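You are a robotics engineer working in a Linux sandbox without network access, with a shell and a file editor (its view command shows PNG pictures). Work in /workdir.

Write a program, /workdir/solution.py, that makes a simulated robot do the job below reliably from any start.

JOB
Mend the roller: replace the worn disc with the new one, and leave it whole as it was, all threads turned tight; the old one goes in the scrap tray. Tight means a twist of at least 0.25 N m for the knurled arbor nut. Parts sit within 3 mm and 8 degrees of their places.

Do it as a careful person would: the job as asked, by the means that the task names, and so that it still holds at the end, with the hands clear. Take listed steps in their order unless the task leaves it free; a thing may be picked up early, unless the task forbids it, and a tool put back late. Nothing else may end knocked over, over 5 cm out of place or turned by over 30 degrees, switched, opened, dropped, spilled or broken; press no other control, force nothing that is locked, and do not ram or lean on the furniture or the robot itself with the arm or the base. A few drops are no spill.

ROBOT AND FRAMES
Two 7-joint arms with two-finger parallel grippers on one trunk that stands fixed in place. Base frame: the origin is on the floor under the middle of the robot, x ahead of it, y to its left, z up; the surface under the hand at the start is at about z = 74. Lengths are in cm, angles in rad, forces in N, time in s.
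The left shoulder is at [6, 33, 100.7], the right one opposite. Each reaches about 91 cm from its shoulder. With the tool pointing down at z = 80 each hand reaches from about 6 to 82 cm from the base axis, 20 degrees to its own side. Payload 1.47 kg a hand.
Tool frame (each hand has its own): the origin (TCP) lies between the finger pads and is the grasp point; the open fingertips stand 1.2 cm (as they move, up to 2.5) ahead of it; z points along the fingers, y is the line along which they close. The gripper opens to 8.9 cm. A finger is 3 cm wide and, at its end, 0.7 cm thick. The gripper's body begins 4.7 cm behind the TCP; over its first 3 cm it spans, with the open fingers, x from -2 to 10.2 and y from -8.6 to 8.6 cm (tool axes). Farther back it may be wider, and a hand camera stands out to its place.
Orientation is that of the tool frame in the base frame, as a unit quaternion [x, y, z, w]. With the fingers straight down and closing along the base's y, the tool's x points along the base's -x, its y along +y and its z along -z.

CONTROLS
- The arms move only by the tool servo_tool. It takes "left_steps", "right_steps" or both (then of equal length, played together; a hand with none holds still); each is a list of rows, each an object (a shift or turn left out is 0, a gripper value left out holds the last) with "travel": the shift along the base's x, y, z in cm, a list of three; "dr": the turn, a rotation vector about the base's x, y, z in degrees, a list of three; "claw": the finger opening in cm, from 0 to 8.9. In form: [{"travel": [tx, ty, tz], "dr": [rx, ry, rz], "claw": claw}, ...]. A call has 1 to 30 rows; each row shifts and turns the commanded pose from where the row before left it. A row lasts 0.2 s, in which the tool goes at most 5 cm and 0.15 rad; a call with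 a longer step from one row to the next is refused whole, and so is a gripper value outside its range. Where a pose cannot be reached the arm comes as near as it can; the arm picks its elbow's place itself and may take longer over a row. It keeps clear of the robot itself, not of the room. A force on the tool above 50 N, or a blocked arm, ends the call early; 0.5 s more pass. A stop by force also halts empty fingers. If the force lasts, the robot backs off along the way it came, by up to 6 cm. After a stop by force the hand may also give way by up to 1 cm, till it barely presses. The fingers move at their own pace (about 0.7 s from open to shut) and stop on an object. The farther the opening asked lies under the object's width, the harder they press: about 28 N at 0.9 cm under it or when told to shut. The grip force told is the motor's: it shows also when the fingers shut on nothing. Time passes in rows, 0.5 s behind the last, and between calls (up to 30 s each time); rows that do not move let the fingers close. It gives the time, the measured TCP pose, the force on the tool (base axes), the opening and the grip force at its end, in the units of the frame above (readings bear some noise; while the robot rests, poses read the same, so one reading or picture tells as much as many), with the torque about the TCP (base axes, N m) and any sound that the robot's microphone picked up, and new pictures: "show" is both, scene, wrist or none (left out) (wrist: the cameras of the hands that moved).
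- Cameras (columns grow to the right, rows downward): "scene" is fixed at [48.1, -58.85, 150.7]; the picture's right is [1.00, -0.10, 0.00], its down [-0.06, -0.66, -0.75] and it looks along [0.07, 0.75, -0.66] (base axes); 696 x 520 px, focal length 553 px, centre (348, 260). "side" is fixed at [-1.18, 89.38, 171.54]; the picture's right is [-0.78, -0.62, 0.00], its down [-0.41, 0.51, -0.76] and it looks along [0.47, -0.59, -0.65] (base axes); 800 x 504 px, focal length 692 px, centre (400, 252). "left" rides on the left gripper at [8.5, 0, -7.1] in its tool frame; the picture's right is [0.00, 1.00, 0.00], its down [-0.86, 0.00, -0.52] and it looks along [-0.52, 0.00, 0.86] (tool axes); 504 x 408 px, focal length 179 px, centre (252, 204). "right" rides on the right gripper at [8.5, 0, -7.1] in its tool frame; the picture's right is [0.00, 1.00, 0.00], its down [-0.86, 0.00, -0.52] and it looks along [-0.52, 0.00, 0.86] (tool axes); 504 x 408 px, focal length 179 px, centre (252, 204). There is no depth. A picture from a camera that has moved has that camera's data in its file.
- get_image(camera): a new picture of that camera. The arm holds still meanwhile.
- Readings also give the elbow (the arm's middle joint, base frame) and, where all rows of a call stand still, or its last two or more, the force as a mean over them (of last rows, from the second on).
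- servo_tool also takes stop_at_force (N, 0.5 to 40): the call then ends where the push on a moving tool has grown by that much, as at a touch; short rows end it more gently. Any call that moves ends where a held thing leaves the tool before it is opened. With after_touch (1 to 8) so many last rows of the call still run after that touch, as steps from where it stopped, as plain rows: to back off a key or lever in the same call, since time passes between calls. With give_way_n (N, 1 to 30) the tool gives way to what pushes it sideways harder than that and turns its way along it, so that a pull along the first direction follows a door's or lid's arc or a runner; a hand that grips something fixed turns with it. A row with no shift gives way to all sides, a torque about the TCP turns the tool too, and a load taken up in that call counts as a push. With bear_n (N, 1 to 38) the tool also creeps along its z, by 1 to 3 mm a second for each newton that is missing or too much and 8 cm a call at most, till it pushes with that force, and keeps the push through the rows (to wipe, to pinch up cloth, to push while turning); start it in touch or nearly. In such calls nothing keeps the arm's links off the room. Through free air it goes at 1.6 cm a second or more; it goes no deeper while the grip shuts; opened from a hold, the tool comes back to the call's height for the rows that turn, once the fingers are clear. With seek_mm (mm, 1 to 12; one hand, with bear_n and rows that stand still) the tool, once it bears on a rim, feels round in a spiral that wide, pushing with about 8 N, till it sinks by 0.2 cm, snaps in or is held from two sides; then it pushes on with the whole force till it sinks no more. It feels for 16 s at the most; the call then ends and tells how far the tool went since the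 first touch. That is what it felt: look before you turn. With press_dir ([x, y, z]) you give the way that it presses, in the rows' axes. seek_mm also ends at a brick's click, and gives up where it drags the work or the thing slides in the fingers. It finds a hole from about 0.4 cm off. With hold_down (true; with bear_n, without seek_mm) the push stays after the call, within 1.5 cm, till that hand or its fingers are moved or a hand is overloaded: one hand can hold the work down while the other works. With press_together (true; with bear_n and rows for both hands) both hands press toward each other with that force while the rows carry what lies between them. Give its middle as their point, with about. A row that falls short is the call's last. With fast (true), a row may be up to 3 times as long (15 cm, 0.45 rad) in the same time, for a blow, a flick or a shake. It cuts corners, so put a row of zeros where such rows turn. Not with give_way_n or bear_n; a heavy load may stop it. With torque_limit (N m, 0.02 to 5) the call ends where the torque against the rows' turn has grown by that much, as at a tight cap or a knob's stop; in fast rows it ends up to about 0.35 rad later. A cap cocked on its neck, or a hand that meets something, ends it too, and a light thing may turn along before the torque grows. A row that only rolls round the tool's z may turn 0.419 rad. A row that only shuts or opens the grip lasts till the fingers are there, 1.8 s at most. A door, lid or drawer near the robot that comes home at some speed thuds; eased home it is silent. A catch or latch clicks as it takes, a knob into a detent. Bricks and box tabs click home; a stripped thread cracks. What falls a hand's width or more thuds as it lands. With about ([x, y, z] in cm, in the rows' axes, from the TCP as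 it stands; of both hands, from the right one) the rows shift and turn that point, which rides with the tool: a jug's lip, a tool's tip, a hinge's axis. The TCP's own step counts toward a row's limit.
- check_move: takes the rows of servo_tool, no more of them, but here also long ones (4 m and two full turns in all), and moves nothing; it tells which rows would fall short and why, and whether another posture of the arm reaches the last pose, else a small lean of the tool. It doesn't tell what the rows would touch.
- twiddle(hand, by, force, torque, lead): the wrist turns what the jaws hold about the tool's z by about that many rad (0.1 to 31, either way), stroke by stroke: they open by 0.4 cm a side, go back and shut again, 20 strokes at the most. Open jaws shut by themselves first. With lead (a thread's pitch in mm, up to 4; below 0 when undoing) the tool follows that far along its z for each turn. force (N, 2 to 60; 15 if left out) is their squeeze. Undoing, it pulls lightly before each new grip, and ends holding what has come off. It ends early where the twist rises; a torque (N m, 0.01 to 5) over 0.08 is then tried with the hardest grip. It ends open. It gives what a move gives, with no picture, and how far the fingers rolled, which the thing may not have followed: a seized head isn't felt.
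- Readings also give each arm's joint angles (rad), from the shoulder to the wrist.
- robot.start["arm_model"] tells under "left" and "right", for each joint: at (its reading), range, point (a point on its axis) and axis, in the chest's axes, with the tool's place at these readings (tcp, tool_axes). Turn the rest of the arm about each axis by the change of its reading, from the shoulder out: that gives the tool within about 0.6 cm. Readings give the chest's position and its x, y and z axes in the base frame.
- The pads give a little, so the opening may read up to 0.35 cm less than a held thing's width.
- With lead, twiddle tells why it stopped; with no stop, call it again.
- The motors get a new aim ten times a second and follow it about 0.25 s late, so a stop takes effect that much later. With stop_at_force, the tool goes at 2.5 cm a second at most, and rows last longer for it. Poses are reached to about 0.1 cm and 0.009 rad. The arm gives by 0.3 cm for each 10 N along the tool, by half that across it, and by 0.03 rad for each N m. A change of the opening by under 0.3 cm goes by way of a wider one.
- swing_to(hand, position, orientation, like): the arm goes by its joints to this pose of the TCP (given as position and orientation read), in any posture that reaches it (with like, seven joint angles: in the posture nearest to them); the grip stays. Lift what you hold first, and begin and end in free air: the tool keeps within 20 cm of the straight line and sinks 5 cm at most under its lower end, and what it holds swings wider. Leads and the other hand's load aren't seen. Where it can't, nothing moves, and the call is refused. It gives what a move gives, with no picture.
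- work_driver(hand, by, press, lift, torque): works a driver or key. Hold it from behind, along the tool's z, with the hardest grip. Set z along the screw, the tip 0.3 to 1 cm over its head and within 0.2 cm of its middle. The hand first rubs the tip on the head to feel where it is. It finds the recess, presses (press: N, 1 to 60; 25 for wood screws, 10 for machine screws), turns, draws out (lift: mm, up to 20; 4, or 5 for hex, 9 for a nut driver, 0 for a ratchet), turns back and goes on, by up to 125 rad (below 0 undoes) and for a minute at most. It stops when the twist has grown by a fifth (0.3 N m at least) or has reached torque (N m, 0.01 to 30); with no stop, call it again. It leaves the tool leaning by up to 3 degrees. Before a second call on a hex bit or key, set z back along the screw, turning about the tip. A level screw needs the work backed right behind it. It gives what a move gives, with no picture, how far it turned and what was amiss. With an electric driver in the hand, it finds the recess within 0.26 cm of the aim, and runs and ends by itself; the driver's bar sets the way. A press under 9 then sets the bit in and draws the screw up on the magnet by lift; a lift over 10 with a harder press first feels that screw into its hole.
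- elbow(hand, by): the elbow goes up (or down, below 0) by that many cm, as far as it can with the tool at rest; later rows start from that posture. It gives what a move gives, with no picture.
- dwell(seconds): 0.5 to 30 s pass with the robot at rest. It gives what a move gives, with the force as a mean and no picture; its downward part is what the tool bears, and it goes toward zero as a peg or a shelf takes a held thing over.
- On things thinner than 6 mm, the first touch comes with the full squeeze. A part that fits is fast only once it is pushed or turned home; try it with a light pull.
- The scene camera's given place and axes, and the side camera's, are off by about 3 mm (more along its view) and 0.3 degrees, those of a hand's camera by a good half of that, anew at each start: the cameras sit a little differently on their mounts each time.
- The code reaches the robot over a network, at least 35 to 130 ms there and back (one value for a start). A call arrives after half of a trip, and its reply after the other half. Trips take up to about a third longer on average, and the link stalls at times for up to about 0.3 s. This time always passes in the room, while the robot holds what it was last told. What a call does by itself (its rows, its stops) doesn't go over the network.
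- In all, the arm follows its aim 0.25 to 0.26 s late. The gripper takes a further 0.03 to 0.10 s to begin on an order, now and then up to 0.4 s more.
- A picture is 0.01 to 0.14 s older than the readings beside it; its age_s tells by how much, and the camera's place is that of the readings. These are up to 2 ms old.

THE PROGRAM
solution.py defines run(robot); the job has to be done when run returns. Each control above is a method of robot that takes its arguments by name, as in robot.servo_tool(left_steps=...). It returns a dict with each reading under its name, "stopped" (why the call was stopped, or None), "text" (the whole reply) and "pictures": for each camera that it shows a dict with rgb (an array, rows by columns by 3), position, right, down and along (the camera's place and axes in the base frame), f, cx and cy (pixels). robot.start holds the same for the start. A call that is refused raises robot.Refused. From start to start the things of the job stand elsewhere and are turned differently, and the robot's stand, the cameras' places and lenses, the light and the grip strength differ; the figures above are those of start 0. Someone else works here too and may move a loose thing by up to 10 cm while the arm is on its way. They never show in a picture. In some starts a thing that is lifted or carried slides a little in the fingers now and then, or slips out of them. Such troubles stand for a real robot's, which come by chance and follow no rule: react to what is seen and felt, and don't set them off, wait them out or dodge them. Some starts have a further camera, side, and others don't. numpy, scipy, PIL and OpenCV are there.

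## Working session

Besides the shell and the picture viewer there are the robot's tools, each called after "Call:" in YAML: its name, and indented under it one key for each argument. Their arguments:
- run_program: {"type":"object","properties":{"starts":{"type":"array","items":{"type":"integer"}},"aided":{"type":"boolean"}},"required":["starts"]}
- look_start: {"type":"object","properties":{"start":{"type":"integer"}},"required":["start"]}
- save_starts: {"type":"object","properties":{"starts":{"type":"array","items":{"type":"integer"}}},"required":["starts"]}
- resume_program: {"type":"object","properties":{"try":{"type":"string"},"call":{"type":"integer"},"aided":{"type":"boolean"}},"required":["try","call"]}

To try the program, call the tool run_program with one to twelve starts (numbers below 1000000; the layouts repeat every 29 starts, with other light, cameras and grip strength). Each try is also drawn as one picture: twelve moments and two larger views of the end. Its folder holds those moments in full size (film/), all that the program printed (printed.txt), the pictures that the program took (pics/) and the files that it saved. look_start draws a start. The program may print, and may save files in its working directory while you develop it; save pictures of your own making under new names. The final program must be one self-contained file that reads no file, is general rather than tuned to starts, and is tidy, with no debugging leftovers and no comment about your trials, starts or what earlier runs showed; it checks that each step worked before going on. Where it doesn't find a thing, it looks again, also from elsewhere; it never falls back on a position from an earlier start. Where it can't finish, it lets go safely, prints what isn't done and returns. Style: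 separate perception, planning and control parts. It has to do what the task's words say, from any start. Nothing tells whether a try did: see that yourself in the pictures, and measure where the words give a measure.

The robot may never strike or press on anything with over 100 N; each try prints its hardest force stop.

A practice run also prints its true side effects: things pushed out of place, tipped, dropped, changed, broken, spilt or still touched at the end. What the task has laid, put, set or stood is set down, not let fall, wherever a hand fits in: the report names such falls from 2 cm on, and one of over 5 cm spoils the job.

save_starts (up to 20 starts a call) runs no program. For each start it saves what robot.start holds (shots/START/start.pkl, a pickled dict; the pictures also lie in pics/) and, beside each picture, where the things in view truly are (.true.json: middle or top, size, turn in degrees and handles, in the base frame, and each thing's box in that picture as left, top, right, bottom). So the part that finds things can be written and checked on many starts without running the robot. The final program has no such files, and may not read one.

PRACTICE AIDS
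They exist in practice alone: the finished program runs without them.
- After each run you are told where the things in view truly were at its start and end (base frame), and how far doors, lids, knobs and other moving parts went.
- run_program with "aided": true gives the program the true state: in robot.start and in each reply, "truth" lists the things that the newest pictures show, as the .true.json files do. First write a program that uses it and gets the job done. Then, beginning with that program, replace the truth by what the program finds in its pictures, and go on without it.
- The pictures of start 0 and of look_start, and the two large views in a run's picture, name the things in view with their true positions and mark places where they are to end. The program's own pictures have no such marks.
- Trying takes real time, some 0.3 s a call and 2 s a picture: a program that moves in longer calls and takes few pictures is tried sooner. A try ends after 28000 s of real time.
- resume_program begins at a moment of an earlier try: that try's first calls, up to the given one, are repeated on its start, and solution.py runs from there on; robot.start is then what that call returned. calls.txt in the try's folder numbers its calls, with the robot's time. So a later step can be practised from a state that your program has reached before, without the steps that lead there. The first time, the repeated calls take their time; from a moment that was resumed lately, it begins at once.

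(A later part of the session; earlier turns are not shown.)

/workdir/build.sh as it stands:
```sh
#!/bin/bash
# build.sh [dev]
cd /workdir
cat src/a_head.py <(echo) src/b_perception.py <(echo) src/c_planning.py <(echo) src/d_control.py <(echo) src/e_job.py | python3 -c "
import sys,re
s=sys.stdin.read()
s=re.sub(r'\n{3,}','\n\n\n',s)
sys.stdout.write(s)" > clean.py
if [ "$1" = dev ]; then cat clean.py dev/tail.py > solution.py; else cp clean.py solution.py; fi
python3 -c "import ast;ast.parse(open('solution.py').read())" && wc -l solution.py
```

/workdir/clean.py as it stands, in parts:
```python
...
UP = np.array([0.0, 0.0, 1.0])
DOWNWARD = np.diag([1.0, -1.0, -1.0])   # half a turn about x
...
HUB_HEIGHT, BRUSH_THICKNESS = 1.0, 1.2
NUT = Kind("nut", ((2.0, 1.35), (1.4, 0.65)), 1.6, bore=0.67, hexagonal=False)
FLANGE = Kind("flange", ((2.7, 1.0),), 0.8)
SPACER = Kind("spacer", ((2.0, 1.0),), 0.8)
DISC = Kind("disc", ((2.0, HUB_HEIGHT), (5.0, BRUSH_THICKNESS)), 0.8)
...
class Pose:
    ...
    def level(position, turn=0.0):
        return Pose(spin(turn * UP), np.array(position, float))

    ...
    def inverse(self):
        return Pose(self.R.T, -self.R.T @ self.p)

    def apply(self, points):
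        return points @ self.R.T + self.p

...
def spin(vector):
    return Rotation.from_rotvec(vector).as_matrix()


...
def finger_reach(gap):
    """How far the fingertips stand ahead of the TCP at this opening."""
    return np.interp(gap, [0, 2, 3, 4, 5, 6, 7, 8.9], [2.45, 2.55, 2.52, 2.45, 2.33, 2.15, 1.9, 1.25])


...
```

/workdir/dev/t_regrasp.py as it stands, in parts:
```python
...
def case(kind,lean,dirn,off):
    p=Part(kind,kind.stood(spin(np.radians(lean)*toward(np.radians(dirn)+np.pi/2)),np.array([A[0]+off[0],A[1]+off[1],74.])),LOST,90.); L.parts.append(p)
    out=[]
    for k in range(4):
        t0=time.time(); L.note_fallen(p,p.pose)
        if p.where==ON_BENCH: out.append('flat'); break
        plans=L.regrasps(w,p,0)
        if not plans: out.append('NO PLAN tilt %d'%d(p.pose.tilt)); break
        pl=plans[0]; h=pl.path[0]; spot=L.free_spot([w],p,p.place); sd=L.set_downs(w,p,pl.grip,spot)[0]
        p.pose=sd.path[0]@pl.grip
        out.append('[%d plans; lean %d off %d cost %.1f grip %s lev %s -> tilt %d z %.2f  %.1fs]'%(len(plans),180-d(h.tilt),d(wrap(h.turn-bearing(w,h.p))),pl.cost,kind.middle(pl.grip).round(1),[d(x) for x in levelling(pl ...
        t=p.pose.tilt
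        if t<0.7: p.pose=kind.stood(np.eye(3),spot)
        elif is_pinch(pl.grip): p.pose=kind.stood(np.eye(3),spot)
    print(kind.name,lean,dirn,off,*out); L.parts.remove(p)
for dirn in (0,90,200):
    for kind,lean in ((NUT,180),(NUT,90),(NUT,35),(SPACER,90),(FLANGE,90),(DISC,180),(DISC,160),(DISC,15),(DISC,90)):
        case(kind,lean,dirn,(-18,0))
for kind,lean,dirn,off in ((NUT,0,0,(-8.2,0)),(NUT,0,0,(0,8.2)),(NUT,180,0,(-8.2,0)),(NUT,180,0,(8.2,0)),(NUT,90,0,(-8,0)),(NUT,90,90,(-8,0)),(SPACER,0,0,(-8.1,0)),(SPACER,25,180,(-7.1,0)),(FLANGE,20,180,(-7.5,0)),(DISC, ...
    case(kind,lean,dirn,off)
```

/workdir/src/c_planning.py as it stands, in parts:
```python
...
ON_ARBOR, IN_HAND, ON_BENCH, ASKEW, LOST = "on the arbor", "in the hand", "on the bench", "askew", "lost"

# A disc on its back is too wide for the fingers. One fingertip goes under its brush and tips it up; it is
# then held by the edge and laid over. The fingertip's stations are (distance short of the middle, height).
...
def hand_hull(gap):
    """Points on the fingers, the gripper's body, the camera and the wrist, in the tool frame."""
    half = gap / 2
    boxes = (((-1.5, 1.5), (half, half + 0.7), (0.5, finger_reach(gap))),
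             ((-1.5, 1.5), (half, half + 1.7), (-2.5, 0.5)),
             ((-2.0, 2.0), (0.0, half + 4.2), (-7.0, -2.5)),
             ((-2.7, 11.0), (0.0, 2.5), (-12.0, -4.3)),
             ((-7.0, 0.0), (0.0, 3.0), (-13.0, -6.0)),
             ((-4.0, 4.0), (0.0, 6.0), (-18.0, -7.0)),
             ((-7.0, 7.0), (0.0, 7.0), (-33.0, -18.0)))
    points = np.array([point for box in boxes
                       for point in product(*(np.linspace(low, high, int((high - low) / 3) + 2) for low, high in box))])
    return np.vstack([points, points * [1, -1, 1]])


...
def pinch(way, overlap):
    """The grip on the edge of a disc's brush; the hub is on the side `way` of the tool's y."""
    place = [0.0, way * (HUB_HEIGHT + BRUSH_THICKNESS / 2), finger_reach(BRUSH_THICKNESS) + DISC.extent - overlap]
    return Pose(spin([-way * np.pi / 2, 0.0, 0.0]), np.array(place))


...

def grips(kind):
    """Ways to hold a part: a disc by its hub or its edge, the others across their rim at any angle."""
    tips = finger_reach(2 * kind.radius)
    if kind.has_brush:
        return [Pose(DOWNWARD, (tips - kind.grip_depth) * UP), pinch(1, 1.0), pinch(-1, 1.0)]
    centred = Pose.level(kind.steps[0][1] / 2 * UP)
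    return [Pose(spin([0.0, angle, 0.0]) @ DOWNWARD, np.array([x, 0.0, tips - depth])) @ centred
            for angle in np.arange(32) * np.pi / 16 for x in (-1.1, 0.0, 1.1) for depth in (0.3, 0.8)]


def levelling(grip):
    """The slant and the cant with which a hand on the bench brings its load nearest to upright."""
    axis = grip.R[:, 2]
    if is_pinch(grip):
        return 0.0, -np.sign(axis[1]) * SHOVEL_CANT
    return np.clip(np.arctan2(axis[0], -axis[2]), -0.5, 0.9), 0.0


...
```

```bash
cd /workdir && for s in 11 13; do echo == $s; grep -n -B8 -A32 "PRINT Trying" runs/019_start$s/log.txt | cut -c1-230 | head -90; done
```

```text
== 11
200-#141 t414 l 1r [0.0, 0.0, 0.0] claw 2.6 g- -> p[56.26, 36.0, 77.74] h3.3 lean[0.2, 0.0] F[-1.2, 0.6, 1.1] gap4.00 q7 -0.0  
201-#142 t415 l dwell g- -> p[56.26, 36.01, 77.74] h3.3 lean[0.2, 0.0] F[-0.1, 0.2, 0.2] gap4.00 q7 -0.0  
202-#143 image left
203-     find disc r1.0 () {'coloured': False} -> [56.22, 36.01, 76.01] turn 9.6 tilt [-0.4, -0.1] sup 0.85  TRUE [56.4, 36.0, 76.2] yaw 10 tilt 0
204->> thread_on disc
205-#144 t416 l 3r [0.0, 0.0, 5.2] g- -> p[56.49, 35.78, 83.06] h3.3 lean[0.2, 0.0] F[0.3, -0.3, -2.6] gap4.00 q7 -0.0  
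206-#145 t419 l 16r [-5.03, -22.77, 15.88] g- -> p[53.47, 24.73, 94.96] h-0.6 lean[0.1, -0.0] F[0.7, -0.6, 1.0] gap2.59 q7 0.2 STOP stopped in row 10 (left hand): the held thing left the tool; the commanded  
207-#146 t420 l 1r [0.0, 0.0, 0.0] claw 5.4 g- -> p[53.44, 24.87, 94.85] h-0.8 lean[-0.1, -0.3] F[-0.3, -0.5, 0.2] gap5.38 q7 0.1  
208:PRINT Trying again: the disc slipped out of the fingers.
209->> put_on disc
210->> search disc
211->> look_round left  disc
212-#147 t424 l 15r [-0.01, -0.13, 4.09] claw 8.9 g- -> p[53.51, 24.73, 98.89] h76.4 lean[-0.1, 0.1] F[0.2, -0.4, 0.2] gap8.89 q7 1.5  
213-#148 t424 l dwell g- -> p[53.52, 24.73, 98.89] h76.4 lean[-0.1, 0.1] F[0.0, 0.8, -0.4] gap8.89 q7 1.5  
214-#149 image left
215-     leads [[55.5, 32.0], [55.6, 32.6]]  TRUE [51.5, 13.0, 83.6] yaw 0 tilt 0
216->> inspect disc [55.47, 32.0]
217-#150 t437 l 5r [2.47, 4.83, -11.45] claw 8.9 g- -> p[55.93, 29.68, 87.44] h101.9 lean[-0.3, 0.1] F[-0.4, -0.3, 0.4] gap8.89 q7 1.8  
218-#151 t438 l dwell g- -> p[55.91, 29.66, 87.52] h101.8 lean[-0.3, 0.1] F[0.3, -0.3, 0.9] gap8.89 q7 1.8  
219-#152 image left
220-#153 t442 l 20r [-2.94, 2.39, -0.08] claw 8.9 g- -> p[52.97, 32.02, 87.35] h-1.0 lean[0.0, -0.0] F[0.2, 0.7, 0.8] gap8.89 q7 0.0  
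221-#154 t444 l dwell g- -> p[52.98, 32.02, 87.36] h-1.0 lean[0.0, -0.0] F[-1.1, -0.2, 0.6] gap8.89 q7 0.0  
222-#155 image left
223-#156 t448 l 20r [3.1, 2.4, 0.08] claw 8.9 g- -> p[56.07, 34.43, 87.48] h-104.3 lean[0.0, 0.0] F[-0.2, -0.2, -0.2] gap8.89 q7 -1.8  
224-#157 t449 l dwell g- -> p[56.06, 34.43, 87.48] h-104.3 lean[0.1, 0.1] F[0.2, 1.4, 0.1] gap8.89 q7 -1.8  
225-#158 image left
226-     seen [([55.53, 32.21, 74.69], 2, np.float64(5.76)), ([55.52, 32.16, 74.69], 3, np.float64(5.75)), ([55.53, 32.15, 74.68], 3, np.float64(5.73))]  TRUE [55.6, 32.2, 75.1] tilt 0
227-     found on the bench [55.53, 32.21, 75.04] 0  TRUE [55.6, 32.2, 75.1] tilt 0
228->> pick left disc
229-#159 t459 l 30r [-0.52, -2.17, -4.43] claw 6.0 g- -> p[55.61, 32.27, 82.96] h66.7 lean[0.0, -0.3] F[0.1, 0.3, -0.2] gap5.97 q7 1.1  
230-#160 t460 l 3r [-0.01, -0.05, -0.11] g- -> p[55.61, 32.28, 82.87] h71.0 lean[0.2, -0.3] F[-1.2, 0.6, 0.1] gap5.97 q7 1.2  
231-#161 t461 l dwell g- -> p[55.62, 32.28, 82.88] h70.9 lean[0.2, -0.3] F[-0.1, 0.4, -0.2] gap5.97 q7 1.2  
232-#162 image left
233-     find disc r2.5 () {} -> [55.55, 32.11, 76.12] turn 12.8 tilt [-0.0, -0.1] sup 0.72  TRUE [55.6, 32.2, 76.2] yaw 12 tilt 0
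234-#163 t463 l 7r [-0.07, -0.17, -3.31] g5.0 -> p[55.5, 32.11, 79.51] h70.9 lean[-0.1, 0.2] F[-0.3, -0.6, -0.4] gap5.97 q7 1.2  
235-#164 t464 l dwell g- -> p[55.52, 32.09, 79.6] h70.9 lean[-0.1, 0.1] F[0.4, -0.6, 0.5] gap5.97 q7 1.2  
236-#165 image left
237-     find disc r2.5 () {} -> [55.56, 32.04, 76.09] turn 11.3 tilt [-0.1, -0.2] sup 0.80  TRUE [55.6, 32.2, 76.2] yaw 12 tilt 0
238-#166 t466 l 4r [0.04, -0.04, -1.86] g5.0 -> p[55.57, 31.87, 77.86] h70.9 lean[-0.1, 0.1] F[-0.4, -0.1, 0.9] gap5.97 q7 1.2  
239-#167 t467 l dwell g- -> p[55.58, 31.88, 77.88] h70.9 lean[-0.1, 0.1] F[-0.2, 0.2, 0.5] gap5.97 q7 1.2  
240-#168 image left
== 13
86-     find flange r1.5 () {'height_sd': 0.4, 'tilt_sd': 0.1, 'coloured': False} -> [56.29, 7.99, 94.17] turn 0.2 tilt [0.5, -0.9] sup 0.64  TRUE [56.4, 7.9, 94.3] yaw 0 tilt 0
87-     held [-0.06, -0.0, 1.57] -> ([-0.07, -0.0, 1.57], '[56.36, 7.95, 94.25] turn 0.8 tilt [0.2, 0.0]')
88-     arbor [56.451, 8.004, 92.964] [[56.486, 7.985], [56.416, 8.023]] [0.9] eye [8.46, -0.045, -7.134]
89->> put_down left [52.0, 23.5, 73.96]
90-#58 check every row is in reach
91-#59 t296 l 2r [0.0, 0.0, 2.22] g- -> p[56.43, 7.91, 98.01] h-26.4 lean[-0.3, 0.1] F[0.0, 0.2, -2.0] gap5.40 q7 0.0  
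92-#60 t299 l 13r [-4.36, 15.57, -15.05] g- -> p[52.06, 23.12, 84.14] h-12.5 lean[-0.2, 0.0] F[0.4, 0.6, -0.3] gap3.95 q7 0.0 STOP stopped in row 13 (left hand): the held thing left the tool; the commanded  heard: thud
93-#61 t300 l 1r [0.0, 0.0, 0.0] claw 6.8 g- -> p[52.11, 23.12, 84.11] h-12.5 lean[-0.2, 0.0] F[-0.3, -1.0, 0.6] gap6.78 q7 0.0  
94:PRINT Trying again: the flange slipped out of the fingers.
95->> search flange
96->> look_round left  flange
97-#62 t301 l 2r [0.0, 0.0, 5.86] g- -> p[52.05, 23.18, 89.98] h-12.5 lean[-0.1, 0.0] F[-0.8, 0.3, 0.4] gap6.78 q7 -0.0  
98-#63 t305 l 17r [-0.06, -0.04, 8.98] claw 8.9 g- -> p[52.03, 23.1, 98.94] h73.9 lean[0.1, 0.1] F[0.4, -0.6, 0.0] gap8.89 q7 1.5  
99-#64 t306 l dwell g- -> p[52.02, 23.09, 98.94] h73.9 lean[0.1, 0.1] F[0.5, 0.5, 0.0] gap8.89 q7 1.5  
100-#65 image left
101-     leads [[53.6, 21.3], [25.1, 25.9], [25.2, 22.1], [70.4, 26.2], [42.5, 8.8], [56.6, 24.0], [39.1, 5.1], [25.7, 16.0], [39.9, 9.2], [70.0, 23.6]]  TRUE [53.6, 21.3, 75.0] yaw 4 tilt 0
102->> inspect flange [53.57, 21.3]
103-#66 t313 l 4r [1.52, -4.29, -9.48] claw 8.9 g- -> p[53.59, 18.82, 89.4] h89.4 lean[-0.3, -0.3] F[-0.6, 0.1, -0.9] gap8.89 q7 1.9  
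104-#67 t315 l 8r [-0.05, -0.02, -3.94] g5.0 -> p[53.54, 18.81, 85.57] h89.4 lean[0.1, -0.1] F[0.6, -0.2, -0.7] gap8.89 q7 1.9  
105-#68 t316 l dwell g- -> p[53.55, 18.8, 85.61] h89.4 lean[0.2, -0.2] F[0.6, -0.2, 0.4] gap8.89 q7 1.9  
106-#69 image left
107-#70 t317 l 2r [0.0, 0.0, 3.83] g- -> p[53.45, 18.83, 89.39] h89.3 lean[0.2, 0.3] F[-0.7, -0.1, 0.3] gap8.89 q7 1.9  
108-#71 t322 l 20r [-2.31, 3.07, 0.57] claw 8.9 g- -> p[51.19, 21.82, 89.97] h-13.9 lean[-0.3, -0.2] F[0.0, -0.2, 0.4] gap8.89 q7 0.0  
109-#72 t325 l 15r [-0.05, 0.08, -7.11] g5.0 -> p[51.09, 22.04, 82.87] h-13.8 lean[0.1, 0.1] F[0.0, -0.9, 0.0] gap8.89 q7 0.0  
110-#73 t326 l dwell g- -> p[51.09, 22.03, 82.89] h-13.8 lean[0.1, 0.1] F[-0.2, 0.2, -0.4] gap8.89 q7 0.0  
111-#74 image left
112-#75 t328 l 3r [0.0, 0.0, 7.09] g- -> p[51.17, 22.0, 90.04] h-13.8 lean[0.1, 0.1] F[-0.7, 0.6, -0.4] gap8.89 q7 0.0  
113-#76 t332 l 20r [3.53, 1.53, -1.88] claw 8.9 g- -> p[54.72, 23.58, 88.04] h-116.5 lean[-0.1, 0.1] F[0.0, -0.7, -0.5] gap8.89 q7 -1.8  
114-#77 t333 l 2r [-0.02, -0.05, -0.88] g5.0 -> p[54.64, 23.5, 87.19] h-117.0 lean[-0.1, 0.1] F[1.2, 0.0, -1.3] gap8.89 q7 -1.8  
115-#78 t334 l dwell g- -> p[54.65, 23.5, 87.2] h-116.9 lean[-0.1, 0.1] F[-0.2, 0.6, 0.9] gap8.89 q7 -1.8  
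116-#79 image left
117-     seen [([53.62, 21.22, 74.71], 0, np.float64(5.21)), ([53.62, 21.22, 74.71], 0, np.float64(5.21)), ([53.62, 21.22, 74.71], 0, np.float64(5.21))]  TRUE [53.6, 21.3, 74.5] tilt 0
118-     found on the bench [53.62, 21.22, 74.46] 0  TRUE [53.6, 21.3, 74.5] tilt 0
119-#80 t337 l 2r [0.0, 0.0, 0.98] g- -> p[54.58, 23.41, 88.14] h-116.9 lean[-0.1, 0.1] F[0.8, -0.6, -0.8] gap8.89 q7 -1.8  
120-#81 t341 l 17r [1.87, -15.41, 10.82] claw 5.4 g- -> p[56.56, 8.06, 99.02] h-26.8 lean[0.4, 0.3] F[0.3, -0.2, 0.8] gap5.37 q7 0.0  
121-#82 t344 l 10r [-0.11, -0.06, -4.56] g5.0 -> p[56.48, 7.93, 94.38] h-26.2 lean[-0.1, 0.0] F[0.1, -0.6, -0.2] gap5.37 q7 0.0  
122-#83 t345 l dwell g- -> p[56.48, 7.95, 94.38] h-26.2 lean[-0.1, 0.0] F[0.6, -0.5, 0.9] gap5.37 q7 0.0  
123-#84 image left
124->> take_off disc
125-#85 t347 l 6r [-0.03, 0.05, -2.77] g5.0 -> p[56.37, 8.1, 91.59] h-26.2 lean[-0.2, 0.1] F[0.6, 0.9, -0.6] gap5.37 q7 0.0  
126-#86 t348 l 3r [0.08, -0.1, 0.02] g5.0 -> p[56.48, 7.96, 91.65] h-26.2 lean[0.1, -0.4] F[-0.8, 0.2, -0.9] gap5.37 q7 0.0  
--
173->> scrap worn disc
174->> take_off worn disc
175-#122 t408 l 6r [0.14, 0.07, -2.89] g5.0 -> p[56.45, 8.04, 88.45] h-26.2 lean[-0.1, 0.2] F[-0.4, 0.4, 0.1] gap5.36 q7 0.1  
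176-#123 t410 l 1r [0.0, 0.0, 0.0] claw 2.6 g- -> p[56.44, 8.05, 88.43] h-26.2 lean[0.1, -0.1] F[-0.6, -0.2, 0.7] gap3.97 q7 0.1  
177-#124 t412 l 7r [0.0, 0.0, 2.0] g8.0 -> p[56.44, 8.02, 90.48] h-26.2 lean[0.1, -0.1] F[0.2, -0.1, -2.4] gap3.97 q7 0.1  
178-#125 t413 l 7r [0.0, 0.0, 2.0] g8.0 -> p[56.48, 8.05, 92.53] h-26.2 lean[0.1, -0.1] F[-0.1, -0.2, -2.4] gap3.97 q7 0.0  
179-#126 t415 l 7r [0.0, 0.0, 2.0] g8.0 -> p[56.52, 8.01, 94.51] h-26.2 lean[0.2, -0.2] F[-0.2, 0.1, 0.3] gap2.60 q7 0.0  
180-#127 t416 l 1r [0.0, 0.0, 0.0] claw 5.4 g- -> p[56.51, 8.01, 94.51] h-26.2 lean[0.1, -0.1] F[-0.6, 0.0, 0.7] gap5.35 q7 0.0  
181:PRINT Trying again: the worn disc slipped out of the fingers.
182->> scrap worn disc
183->> search worn disc
184-#128 t417 l 2r [0.0, 0.0, 4.45] g- -> p[56.46, 8.1, 98.99] h-26.1 lean[0.2, -0.1] F[0.3, 1.3, 0.4] gap5.35 q7 0.0  
185->> feel_top 86.76 0.55
186-#129 t418 l 1r [0.0, 0.0, 0.0] claw 2.8 g- -> p[56.52, 8.03, 99.0] h-26.1 lean[0.2, 0.1] F[0.0, -0.1, 0.3] gap2.77 q7 0.0  
187-#130 t423 l 19r [-0.08, -0.04, -9.11] g4.0 -> p[56.45, 8.0, 89.88] h-26.1 lean[0.2, 0.1] F[0.0, 0.2, -0.3] gap2.77 q7 0.1  
188-#131 t426 l 12r [-0.01, -0.01, -1.14] g4.0 -> p[56.51, 7.97, 89.29] h-26.6 lean[-0.1, -0.1] F[-0.7, 0.6, 0.9] gap2.77 q7 0.1 STOP stopped in row 11 (left hand): the force on the tool changed by as much as  
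189-#132 t427 l 2r [0.0, 0.0, 0.6] g10.0 -> p[56.44, 8.02, 89.85] h-26.5 lean[-0.0, -0.1] F[0.0, 0.2, 0.4] gap2.77 q7 0.0  
190-     top 86.76
191-     found on the arbor [56.44, 7.99, 85.66] 0  TRUE [56.5, 8.0, 85.7] tilt 0
192->> take_off worn disc
193-#133 t428 l 1r [0.0, 0.0, 0.0] claw 5.4 g- -> p[56.45, 8.02, 89.84] h-26.5 lean[-0.0, -0.1] F[0.5, 0.1, 0.1] gap5.34 q7 0.0  
194-#134 t429 l 3r [-0.01, -0.03, -1.43] g5.0 -> p[56.41, 7.96, 88.42] h-26.6 lean[-0.1, -0.1] F[-0.2, 0.6, -0.3] gap5.34 q7 0.1  
195-#135 t430 l 1r [0.0, 0.0, 0.0] claw 2.6 g- -> p[56.43, 7.99, 88.43] h-26.5 lean[-0.1, 0.0] F[0.5, 1.5, 1.1] gap4.02 q7 0.1  
196-#136 t432 l 7r [0.01, 0.03, 2.0] g8.0 -> p[56.43, 8.0, 90.35] h-26.6 lean[-0.1, -0.1] F[-0.6, 0.7, -1.1] gap4.02 q7 0.0  
197-#137 t434 l 7r [0.0, 0.0, 2.0] g8.0 -> p[56.44, 8.0, 92.49] h-26.6 lean[-0.1, -0.1] F[0.6, -0.5, -1.2] gap4.02 q7 0.0  
198-#138 t436 l 7r [0.0, 0.0, 2.0] g8.0 -> p[56.47, 8.0, 94.55] h-26.6 lean[-0.0, -0.1] F[0.6, -0.1, -1.5] gap4.02 q7 0.0  
199-#139 t438 l 7r [0.0, 0.0, 2.0] g8.0 -> p[56.49, 7.94, 96.59] h-26.6 lean[-0.0, -0.1] F[-0.7, 0.1, -1.8] gap4.02 q7 0.0  
200-#140 t439 l 3r [0.0, 0.0, 0.63] g8.0 -> p[56.43, 7.99, 97.16] h-26.6 lean[-0.1, -0.1] F[1.0, 0.2, -1.7] gap4.02 q7 0.0  
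201-#141 t440 l dwell g- -> p[56.44, 7.99, 97.15] h-26.6 lean[-0.1, -0.1] F[-0.7, 0.0, -1.2] gap4.02 q7 0.0  
202-#142 image left
203-     find worn disc r0.6 () {'coloured': False} -> [56.44, 7.99, 95.49] turn -0.4 tilt [0.1, -0.1] sup 0.79  TRUE [56.5, 8.0, 95.5] yaw 0 tilt 0
204-     find worn disc r1.5 () {'height_sd': 0.4, 'tilt_sd': 0.1, 'coloured': False} -> [56.39, 8.02, 95.41] turn -0.4 tilt [1.1, -0.8] sup 0.79  TRUE [56.5, 8.0, 95.5] yaw 0 tilt 0
205-     held [0.0, -0.0, 1.66] -> ([0.0, -0.0, 1.67], '[56.44, 7.99, 95.48] turn -0.4 tilt [0.2, -0.1]')
206-     arbor [56.43, 7.992, 92.964] [[56.486, 7.985], [56.416, 8.023], [56.462, 7.987], [56.414, 7.993], [56.43, 7.992]] [0.9, 0.1, 0.5, -0.3] eye [8.46, -0.045, -7.134]
207-#143 t442 l 2r [0.0, 0.0, 0.99] g- -> p[56.46, 7.95, 98.16] h-26.6 lean[-0.0, -0.1] F[0.5, 0.1, -2.4] gap4.02 q7 0.0  
208-#144 t445 l 13r [-2.97, -20.95, -8.2] g- -> p[53.5, -12.99, 89.96] h-55.9 lean[0.1, 0.1] F[-0.2, -0.5, -2.3] gap4.02 q7 -0.1  
209-#145 t446 l dwell g- -> p[53.49, -12.96, 89.95] h-55.9 lean[0.1, 0.1] F[-0.3, 0.3, -2.5] gap4.02 q7 -0.1  
210-#146 image left
211-     tray 1 ([53.5, -13.0, 74.36], 68) [([52.9, -12.6, 74.4], 67.0)]
212-#147 t448 l 4r [0.0, -0.04, -6.11] g- -> p[53.49, -12.93, 83.88] h-55.9 lean[0.1, 0.1] F[0.3, -0.8, -1.5] gap4.02 q7 -0.1  
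213-#148 t449 l 2r [0.0, -0.07, -0.92] g5.0 -> p[53.48, -12.96, 82.91] h-56.1 lean[0.2, -0.4] F[0.1, 0.2, -1.4] gap4.02 q7 -0.1  
```

View /workdir/runs/019_start13/film.png

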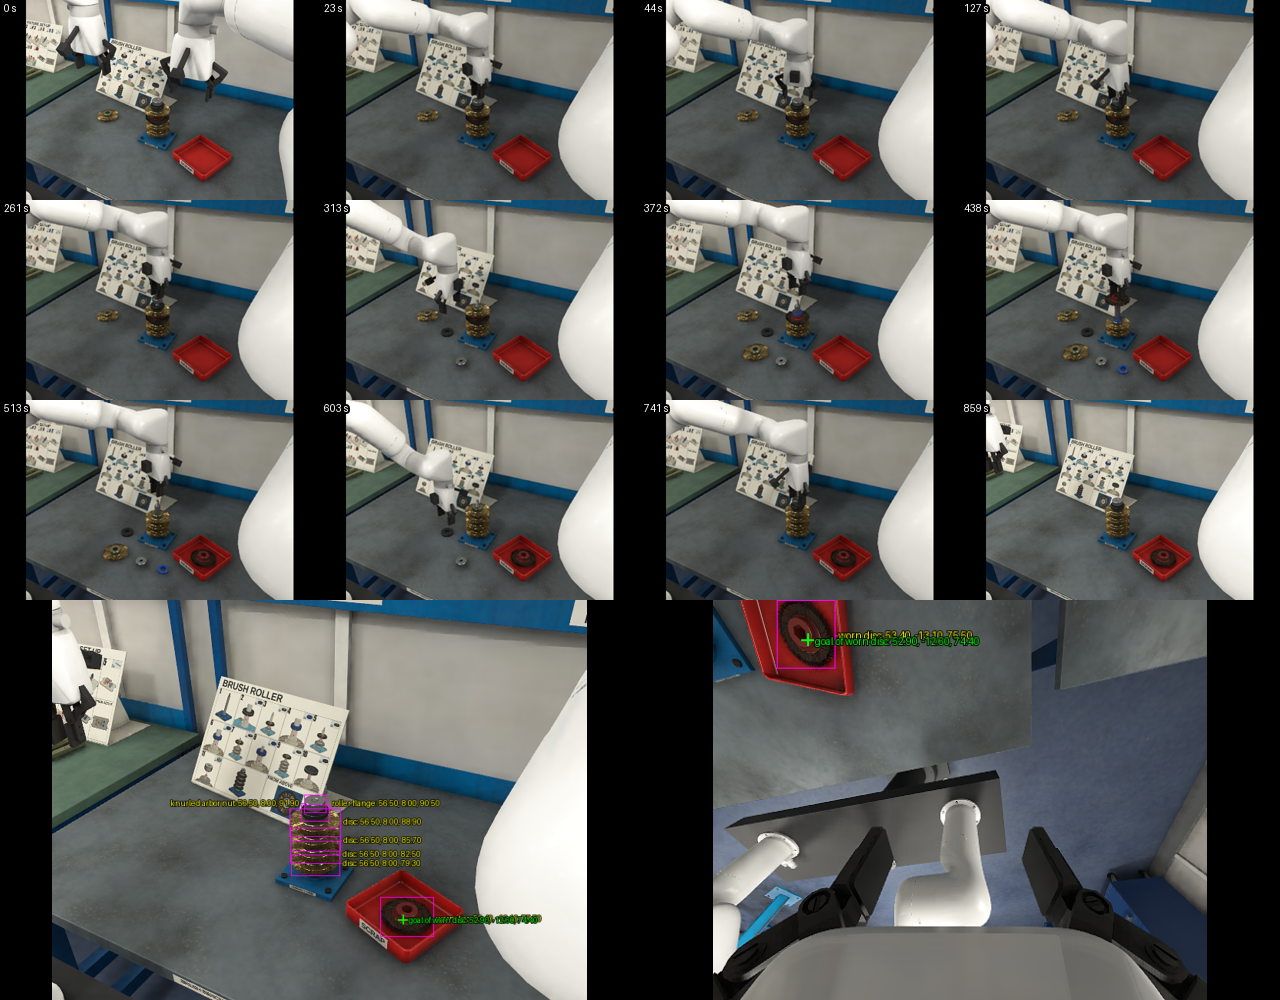

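```bash
cd /workdir && python3 dev/hull.py | cut -c1-300; ls runs/019_start13 runs/019_start13/film | head -40
```

```text
0 side left [ 40.  60. -60.]
0 side right [ 38. 102. -59.]
0 scene right [-11. -46. -38.]
3 scene right [-34.  76. -41.]
9 scene right [  22. -103.  -80.]
14 scene right [ 44. -27. -37.]
runs/019_start13:
calls.txt
film
film.png
log.txt
p005.pkl
p014.pkl
p017.pkl
p021.pkl
p024.pkl
p042.pkl
p057.pkl
p065.pkl
p069.pkl
p074.pkl
p079.pkl
p084.pkl
p092.pkl
p109.pkl
p121.pkl
p142.pkl
p146.pkl
p150.pkl
p161.pkl
p164.pkl
p167.pkl
p170.pkl
p173.pkl
p177.pkl
p193.pkl
p196.pkl
p199.pkl
p202.pkl
p206.pkl
p221.pkl
p224.pkl
p227.pkl
p231.pkl
p235.pkl
p250.pklTraceback (most recent call last):
  File "/workdir/dev/hull.py", line 20, in <module>
    print({k:np.round(v,2).tolist() for k,v in m.items()})
             ~~~~~~~~^^^^^
    return _wrapfunc(a, 'round', decimals=decimals, out=out)
    return _wrapit(obj, method, *args, **kwds)
    result = getattr(arr, method)(*args, **kwds)
numpy._core._exceptions._UFuncOutputCastingError: Cannot cast ufunc 'multiply' output from dtype('float64') to dtype('bool') with casting rule 'same_kind'
```

View /workdir/pics/hull.png

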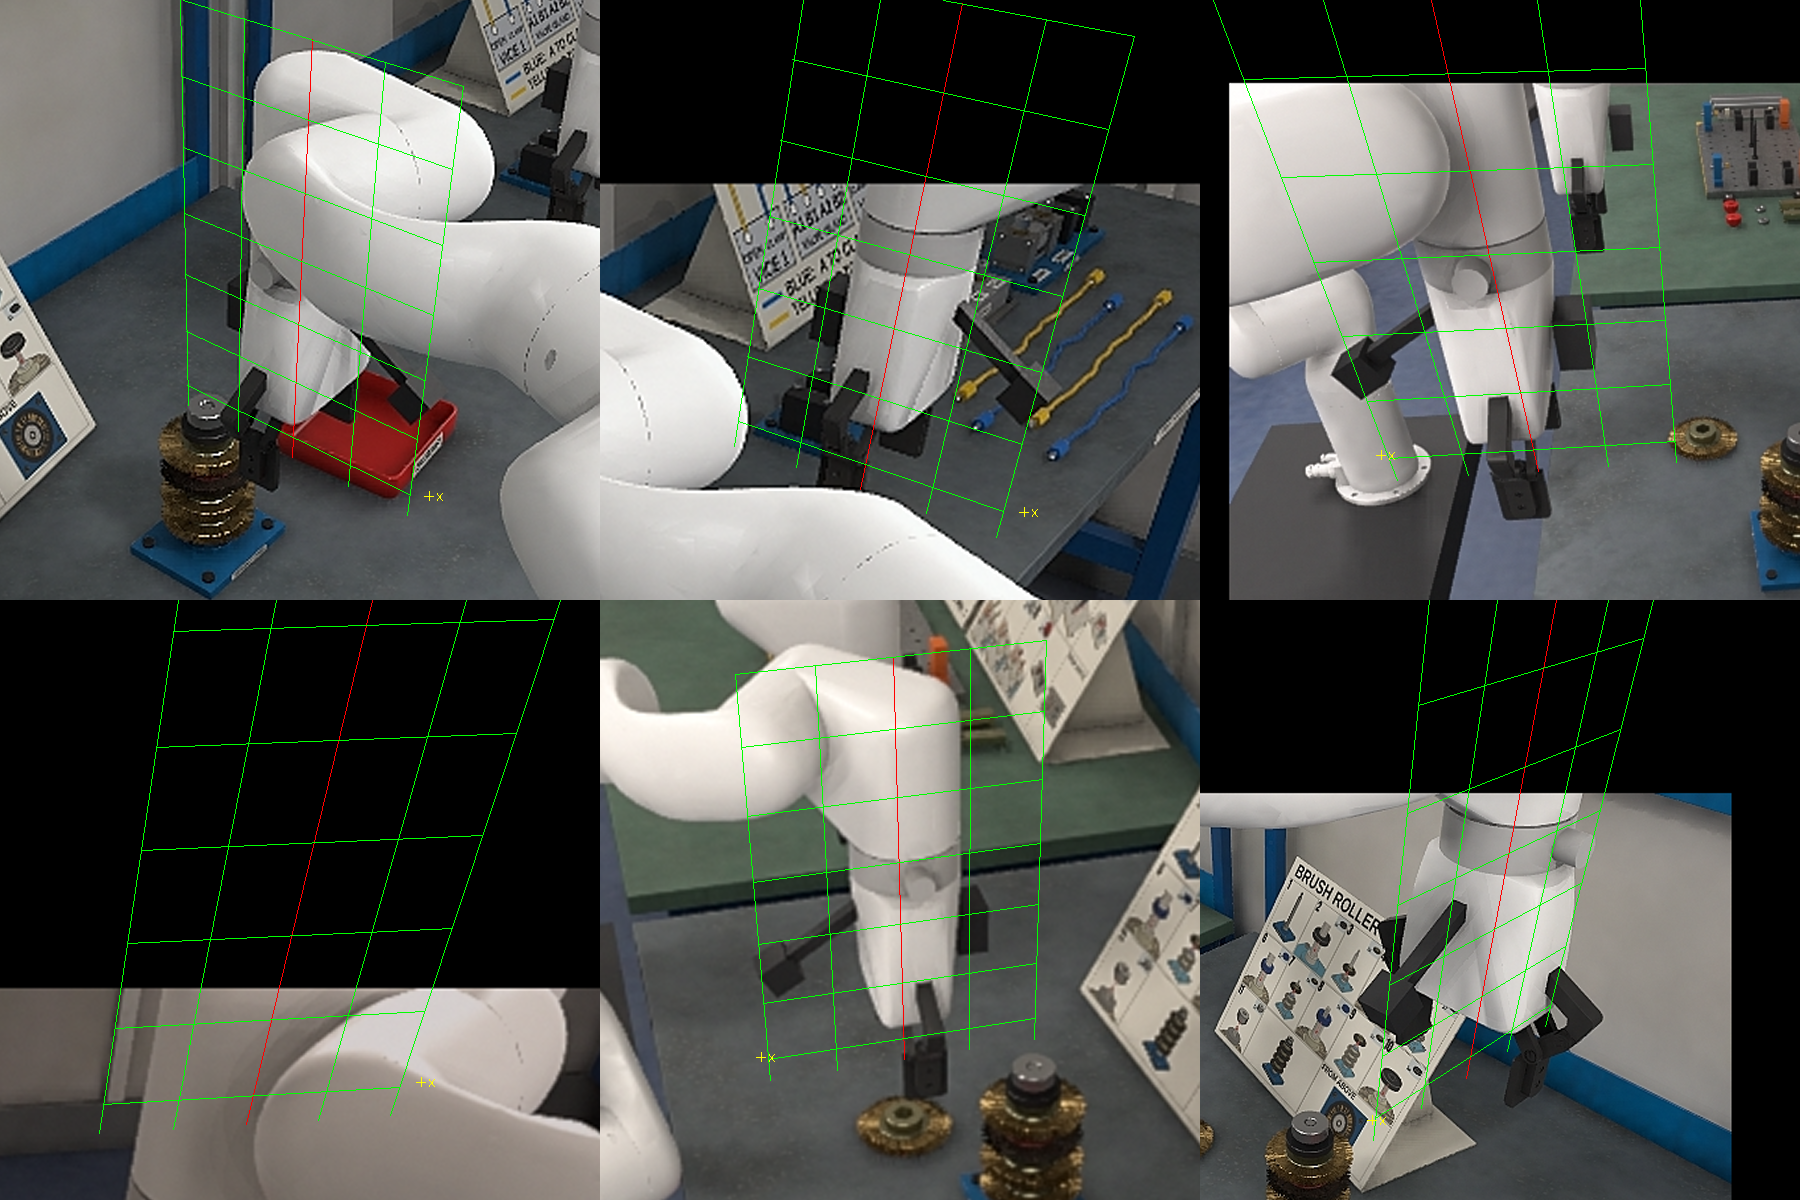

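```bash
cd /workdir && export OMP_NUM_THREADS=1 OPENBLAS_NUM_THREADS=1 && python3 - <<'EOF'
p='/workdir/src/c_planning.py'; s=open(p).read()
a=s.index("def grips(kind):"); b=s.index("def levelling(grip):")
s=s[:a]+'''@cache
def grips(kind):
    """Ways to hold a part: across its rim at any angle, and a disc also by the edge of its brush."""
    hull, tips = hand_hull(2 * kind.radius), finger_reach(2 * kind.radius)
    centred = Pose.level(kind.steps[0][1] / 2 * UP)
    across = [Pose(spin([0.0, angle, 0.0]) @ DOWNWARD, np.array([x, 0.0, tips - depth])) @ centred
              for angle in np.arange(32) * np.pi / 16 for x, depth in PAD_SPOTS]
    if not kind.has_brush:
        return across
    over_brush = [grip for grip in across if grip.inverse().apply(hull)[:, 2].min() > 0.05 - HUB_HEIGHT]
    return over_brush + [pinch(1, 1.0), pinch(-1, 1.0)]


'''+s[b:]
s=s.replace('''# A disc on its back is''','''# Where on the pads a part's middle may lie: (along the tool's x, short of the fingertips).
PAD_SPOTS = ((0.0, 0.8), (0.0, 0.3), (1.1, 0.8), (-1.1, 0.8), (1.1, 0.3), (-1.1, 0.3), (1.25, 0.15), (-1.25, 0.15))

# A disc on its back is''')
s=s.replace("((-7.0, 0.0), (0.0, 3.0), (-13.0, -6.0)),","((-7.0, 0.0), (0.0, 3.0), (-13.0, -7.5)),")
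open(p,'w').write(s)
p='/workdir/dev/t_regrasp.py'; s=open(p).read()
s=s.replace("for dirn in (0,90,200):","for dirn in (0,):").replace("(DISC,120,180,(-8,0))):","(DISC,120,180,(-8,0)),(DISC,14,0,(8,0)),(DISC,10,180,(-7,0)),(DISC,0,0,(-11.2,0)),(DISC,35,180,(-8.5,0)),(DISC,0,0,(11.2,0)),(SPACER,0,0,(8.1,0)),(SPACER,90,0,(-6.6,0)),(SPACER,90,90,(-8.1,0)),(FLANGE,0,0,(0,8.8)),(NUT,0,0,(-3.6,-20.6)),(NUT,180,0,(-3.6,-20.6)),(NUT,90,0,(-3.6,-20.6)),(DISC,180,0,(-3.6,-20.6))):").replace("74.])),LOST","74.4 if off[1]<-20 else 74.])),LOST")
open(p,'w').write(s)
EOF
./build.sh && python3 dev/t_regrasp.py
```

```text
1902 solution.py
nut 180 0 (-18, 0) [306 plans; lean 56 off -8 cost 5.3 grip [-0.8  0.   2. ] lev [-29, 0] -> tilt 95 z 74.00  1.6s] [281 plans; lean 50 off -52 cost 0.5 grip [0.2 0.  1.9] lev [-29, 0] -> tilt 16 z 74.00  1.7s] flat
nut 90 0 (-18, 0) [204 plans; lean 0 off 38 cost 1.2 grip [0.8 0.  1.6] lev [52, 0] -> tilt 38 z 74.63  1.7s] flat
nut 35 0 (-18, 0) [281 plans; lean 21 off 39 cost 0.1 grip [-0.3  0.   1.8] lev [52, 0] -> tilt 5 z 74.24  2.3s] flat
spacer 90 0 (-18, 0) [408 plans; lean 45 off 40 cost 0.3 grip [0.  0.  1.6] lev [-29, 0] -> tilt 16 z 74.38  3.1s] flat
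flange 90 0 (-18, 0) [550 plans; lean 45 off 40 cost 0.3 grip [0.  0.  1.5] lev [-29, 0] -> tilt 16 z 74.18  3.4s] flat
disc 180 0 (-18, 0) [34 plans; lean 45 off 2 cost 0.0 grip [0.  0.5 7.1] lev [0, -45] -> tilt 45 z 73.92  0.6s] flat
disc 160 0 (-18, 0) [20 plans; lean 45 off 17 cost 0.1 grip [0.  0.5 7.1] lev [0, -45] -> tilt 45 z 73.92  0.6s] flat
disc 15 0 (-18, 0) [218 plans; lean 19 off 38 cost 0.9 grip [-1.6  0.   2.8] lev [34, 0] -> tilt 0 z 74.00  1.3s] flat
disc 90 0 (-18, 0) [10 plans; lean 0 off -52 cost 2.7 grip [ 0.  -0.5  6.5] lev [0, 45] -> tilt 45 z 74.34  0.4s] flat
nut 0 0 (-8.2, 0) [34 plans; lean 56 off 33 cost 1.0 grip [-1.4  0.   2.3] lev [52, 0] -> tilt 5 z 74.00  3.7s] flat
nut 0 0 (0, 8.2) [34 plans; lean 22 off 105 cost 0.7 grip [-1.1  0.   2.6] lev [-22, 0] -> tilt 0 z 74.00  3.6s] flat
nut 180 0 (-8.2, 0) [14 plans; lean 56 off 33 cost 5.3 grip [-0.8  0.   2. ] lev [-29, 0] -> tilt 95 z 74.00  1.8s] [233 plans; lean 28 off 117 cost 0.3 grip [-0.3  0.   1.8] lev [52, 0] -> tilt 16 z 74.01  1.5s] flat
nut 180 0 (8.2, 0) [14 plans; lean 34 off 45 cost 5.2 grip [1.1 0.  2. ] lev [52, 0] -> tilt 95 z 74.20  1.8s] [234 plans; lean 5 off 0 cost 1.1 grip [-0.3  0.   1.6] lev [52, 0] -> tilt 38 z 74.00  1.6s] flat
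nut 90 0 (-8, 0) [38 plans; lean 56 off 33 cost 5.0 grip [-0.2  0.   1.9] lev [52, 0] -> tilt 95 z 74.00  1.5s] [199 plans; lean 5 off 0 cost 1.1 grip [-0.3  0.   1.6] lev [52, 0] -> tilt 38 z 74.00  1.7s] flat
nut 90 90 (-8, 0) NO PLAN tilt 90
spacer 0 0 (-8.1, 0) [12 plans; lean 56 off 33 cost 1.0 grip [-1.2  0.   2.3] lev [52, 0] -> tilt 5 z 74.00  3.1s] flat
spacer 25 180 (-7.1, 0) [6 plans; lean 36 off -149 cost 0.8 grip [1.2 0.  2.3] lev [-11, 0] -> tilt 0 z 74.00  2.6s] flat
flange 20 180 (-7.5, 0) [24 plans; lean 53 off 0 cost 1.2 grip [-1.2  0.   2.1] lev [34, 0] -> tilt 0 z 74.00  2.6s] flat
disc 14 180 (-8, 0) [32 plans; lean 48 off 32 cost 1.2 grip [-1.6  0.   2.8] lev [34, 0] -> tilt 0 z 74.00  1.2s] flat
disc 14 90 (0, 8) [32 plans; lean 36 off 107 cost 0.9 grip [1.3 0.  2.7] lev [-22, 0] -> tilt 0 z 74.00  1.1s] flat
disc 166 0 (-8, 0) [5 plans; lean 45 off -141 cost 0.1 grip [0.  0.5 7.1] lev [0, -45] -> tilt 45 z 73.92  0.5s] flat
disc 180 0 (-11.2, 0) [24 plans; lean 45 off -20 cost 0.0 grip [0.  0.5 7.1] lev [0, -45] -> tilt 45 z 73.92  0.6s] flat
disc 60 180 (-8, 0) [84 plans; lean 49 off 34 cost 1.1 grip [1.4 0.  2.9] lev [-11, 0] -> tilt 0 z 74.00  0.5s] flat
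disc 120 180 (-8, 0) [9 plans; lean 37 off -42 cost 4.1 grip [0.  0.5 6.5] lev [0, -45] -> tilt 45 z 74.34  0.2s] flat
disc 14 0 (8, 0) [32 plans; lean 14 off 23 cost 0.2 grip [0.  0.  2.8] lev [0, 0] -> tilt 0 z 74.00  1.2s] flat
disc 10 180 (-7, 0) [7 plans; lean 55 off 32 cost 1.2 grip [-1.7  0.   2.7] lev [45, 0] -> tilt 0 z 74.00  1.1s] flat
disc 0 0 (-11.2, 0) [53 plans; lean 56 off 35 cost 1.3 grip [-1.7  0.   2.6] lev [52, 0] -> tilt 5 z 74.00  1.2s] flat
disc 35 180 (-8.5, 0) [193 plans; lean 35 off -119 cost 1.4 grip [-1.2  0.   2.9] lev [0, 0] -> tilt 0 z 74.00  1.0s] flat
disc 0 0 (11.2, 0) [53 plans; lean 22 off 66 cost 0.8 grip [1.3 0.  2.7] lev [-22, 0] -> tilt 0 z 74.00  1.2s] flat
spacer 0 0 (8.1, 0) [12 plans; lean 34 off 45 cost 0.8 grip [1.2 0.  2.3] lev [-29, 0] -> tilt 5 z 74.00  2.6s] flat
spacer 90 0 (-6.6, 0) [22 plans; lean 56 off 32 cost 0.4 grip [0.  0.  2.2] lev [-29, 0] -> tilt 5 z 74.31  3.2s] flat
spacer 90 90 (-8.1, 0) NO PLAN tilt 90
flange 0 0 (0, 8.8) [14 plans; lean 56 off -75 cost 1.0 grip [-1.2  0.   2.1] lev [52, 0] -> tilt 5 z 74.00  2.7s] flat
nut 0 0 (-3.6, -20.6) flat
nut 180 0 (-3.6, -20.6) [285 plans; lean 11 off -1 cost 6.3 grip [1.  0.  1.8] lev [52, 0] -> tilt 117 z 74.14  1.4s] [323 plans; lean 5 off 0 cost 2.4 grip [-0.3  0.   1.5] lev [52, 0] -> tilt 61 z 74.00  1.4s] [299 plans; lean 5 off 0 cost 0.0 grip [-0.3  0.   1.8] lev [52, 0] -> tilt 5 z 74.24  1.5s] flat
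nut 90 0 (-3.6, -20.6) [255 plans; lean 11 off 44 cost 0.7 grip [0.8 0.  1.7] lev [52, 0] -> tilt 27 z 74.72  1.5s] flat
disc 180 0 (-3.6, -20.6) NO PLAN tilt 180
```

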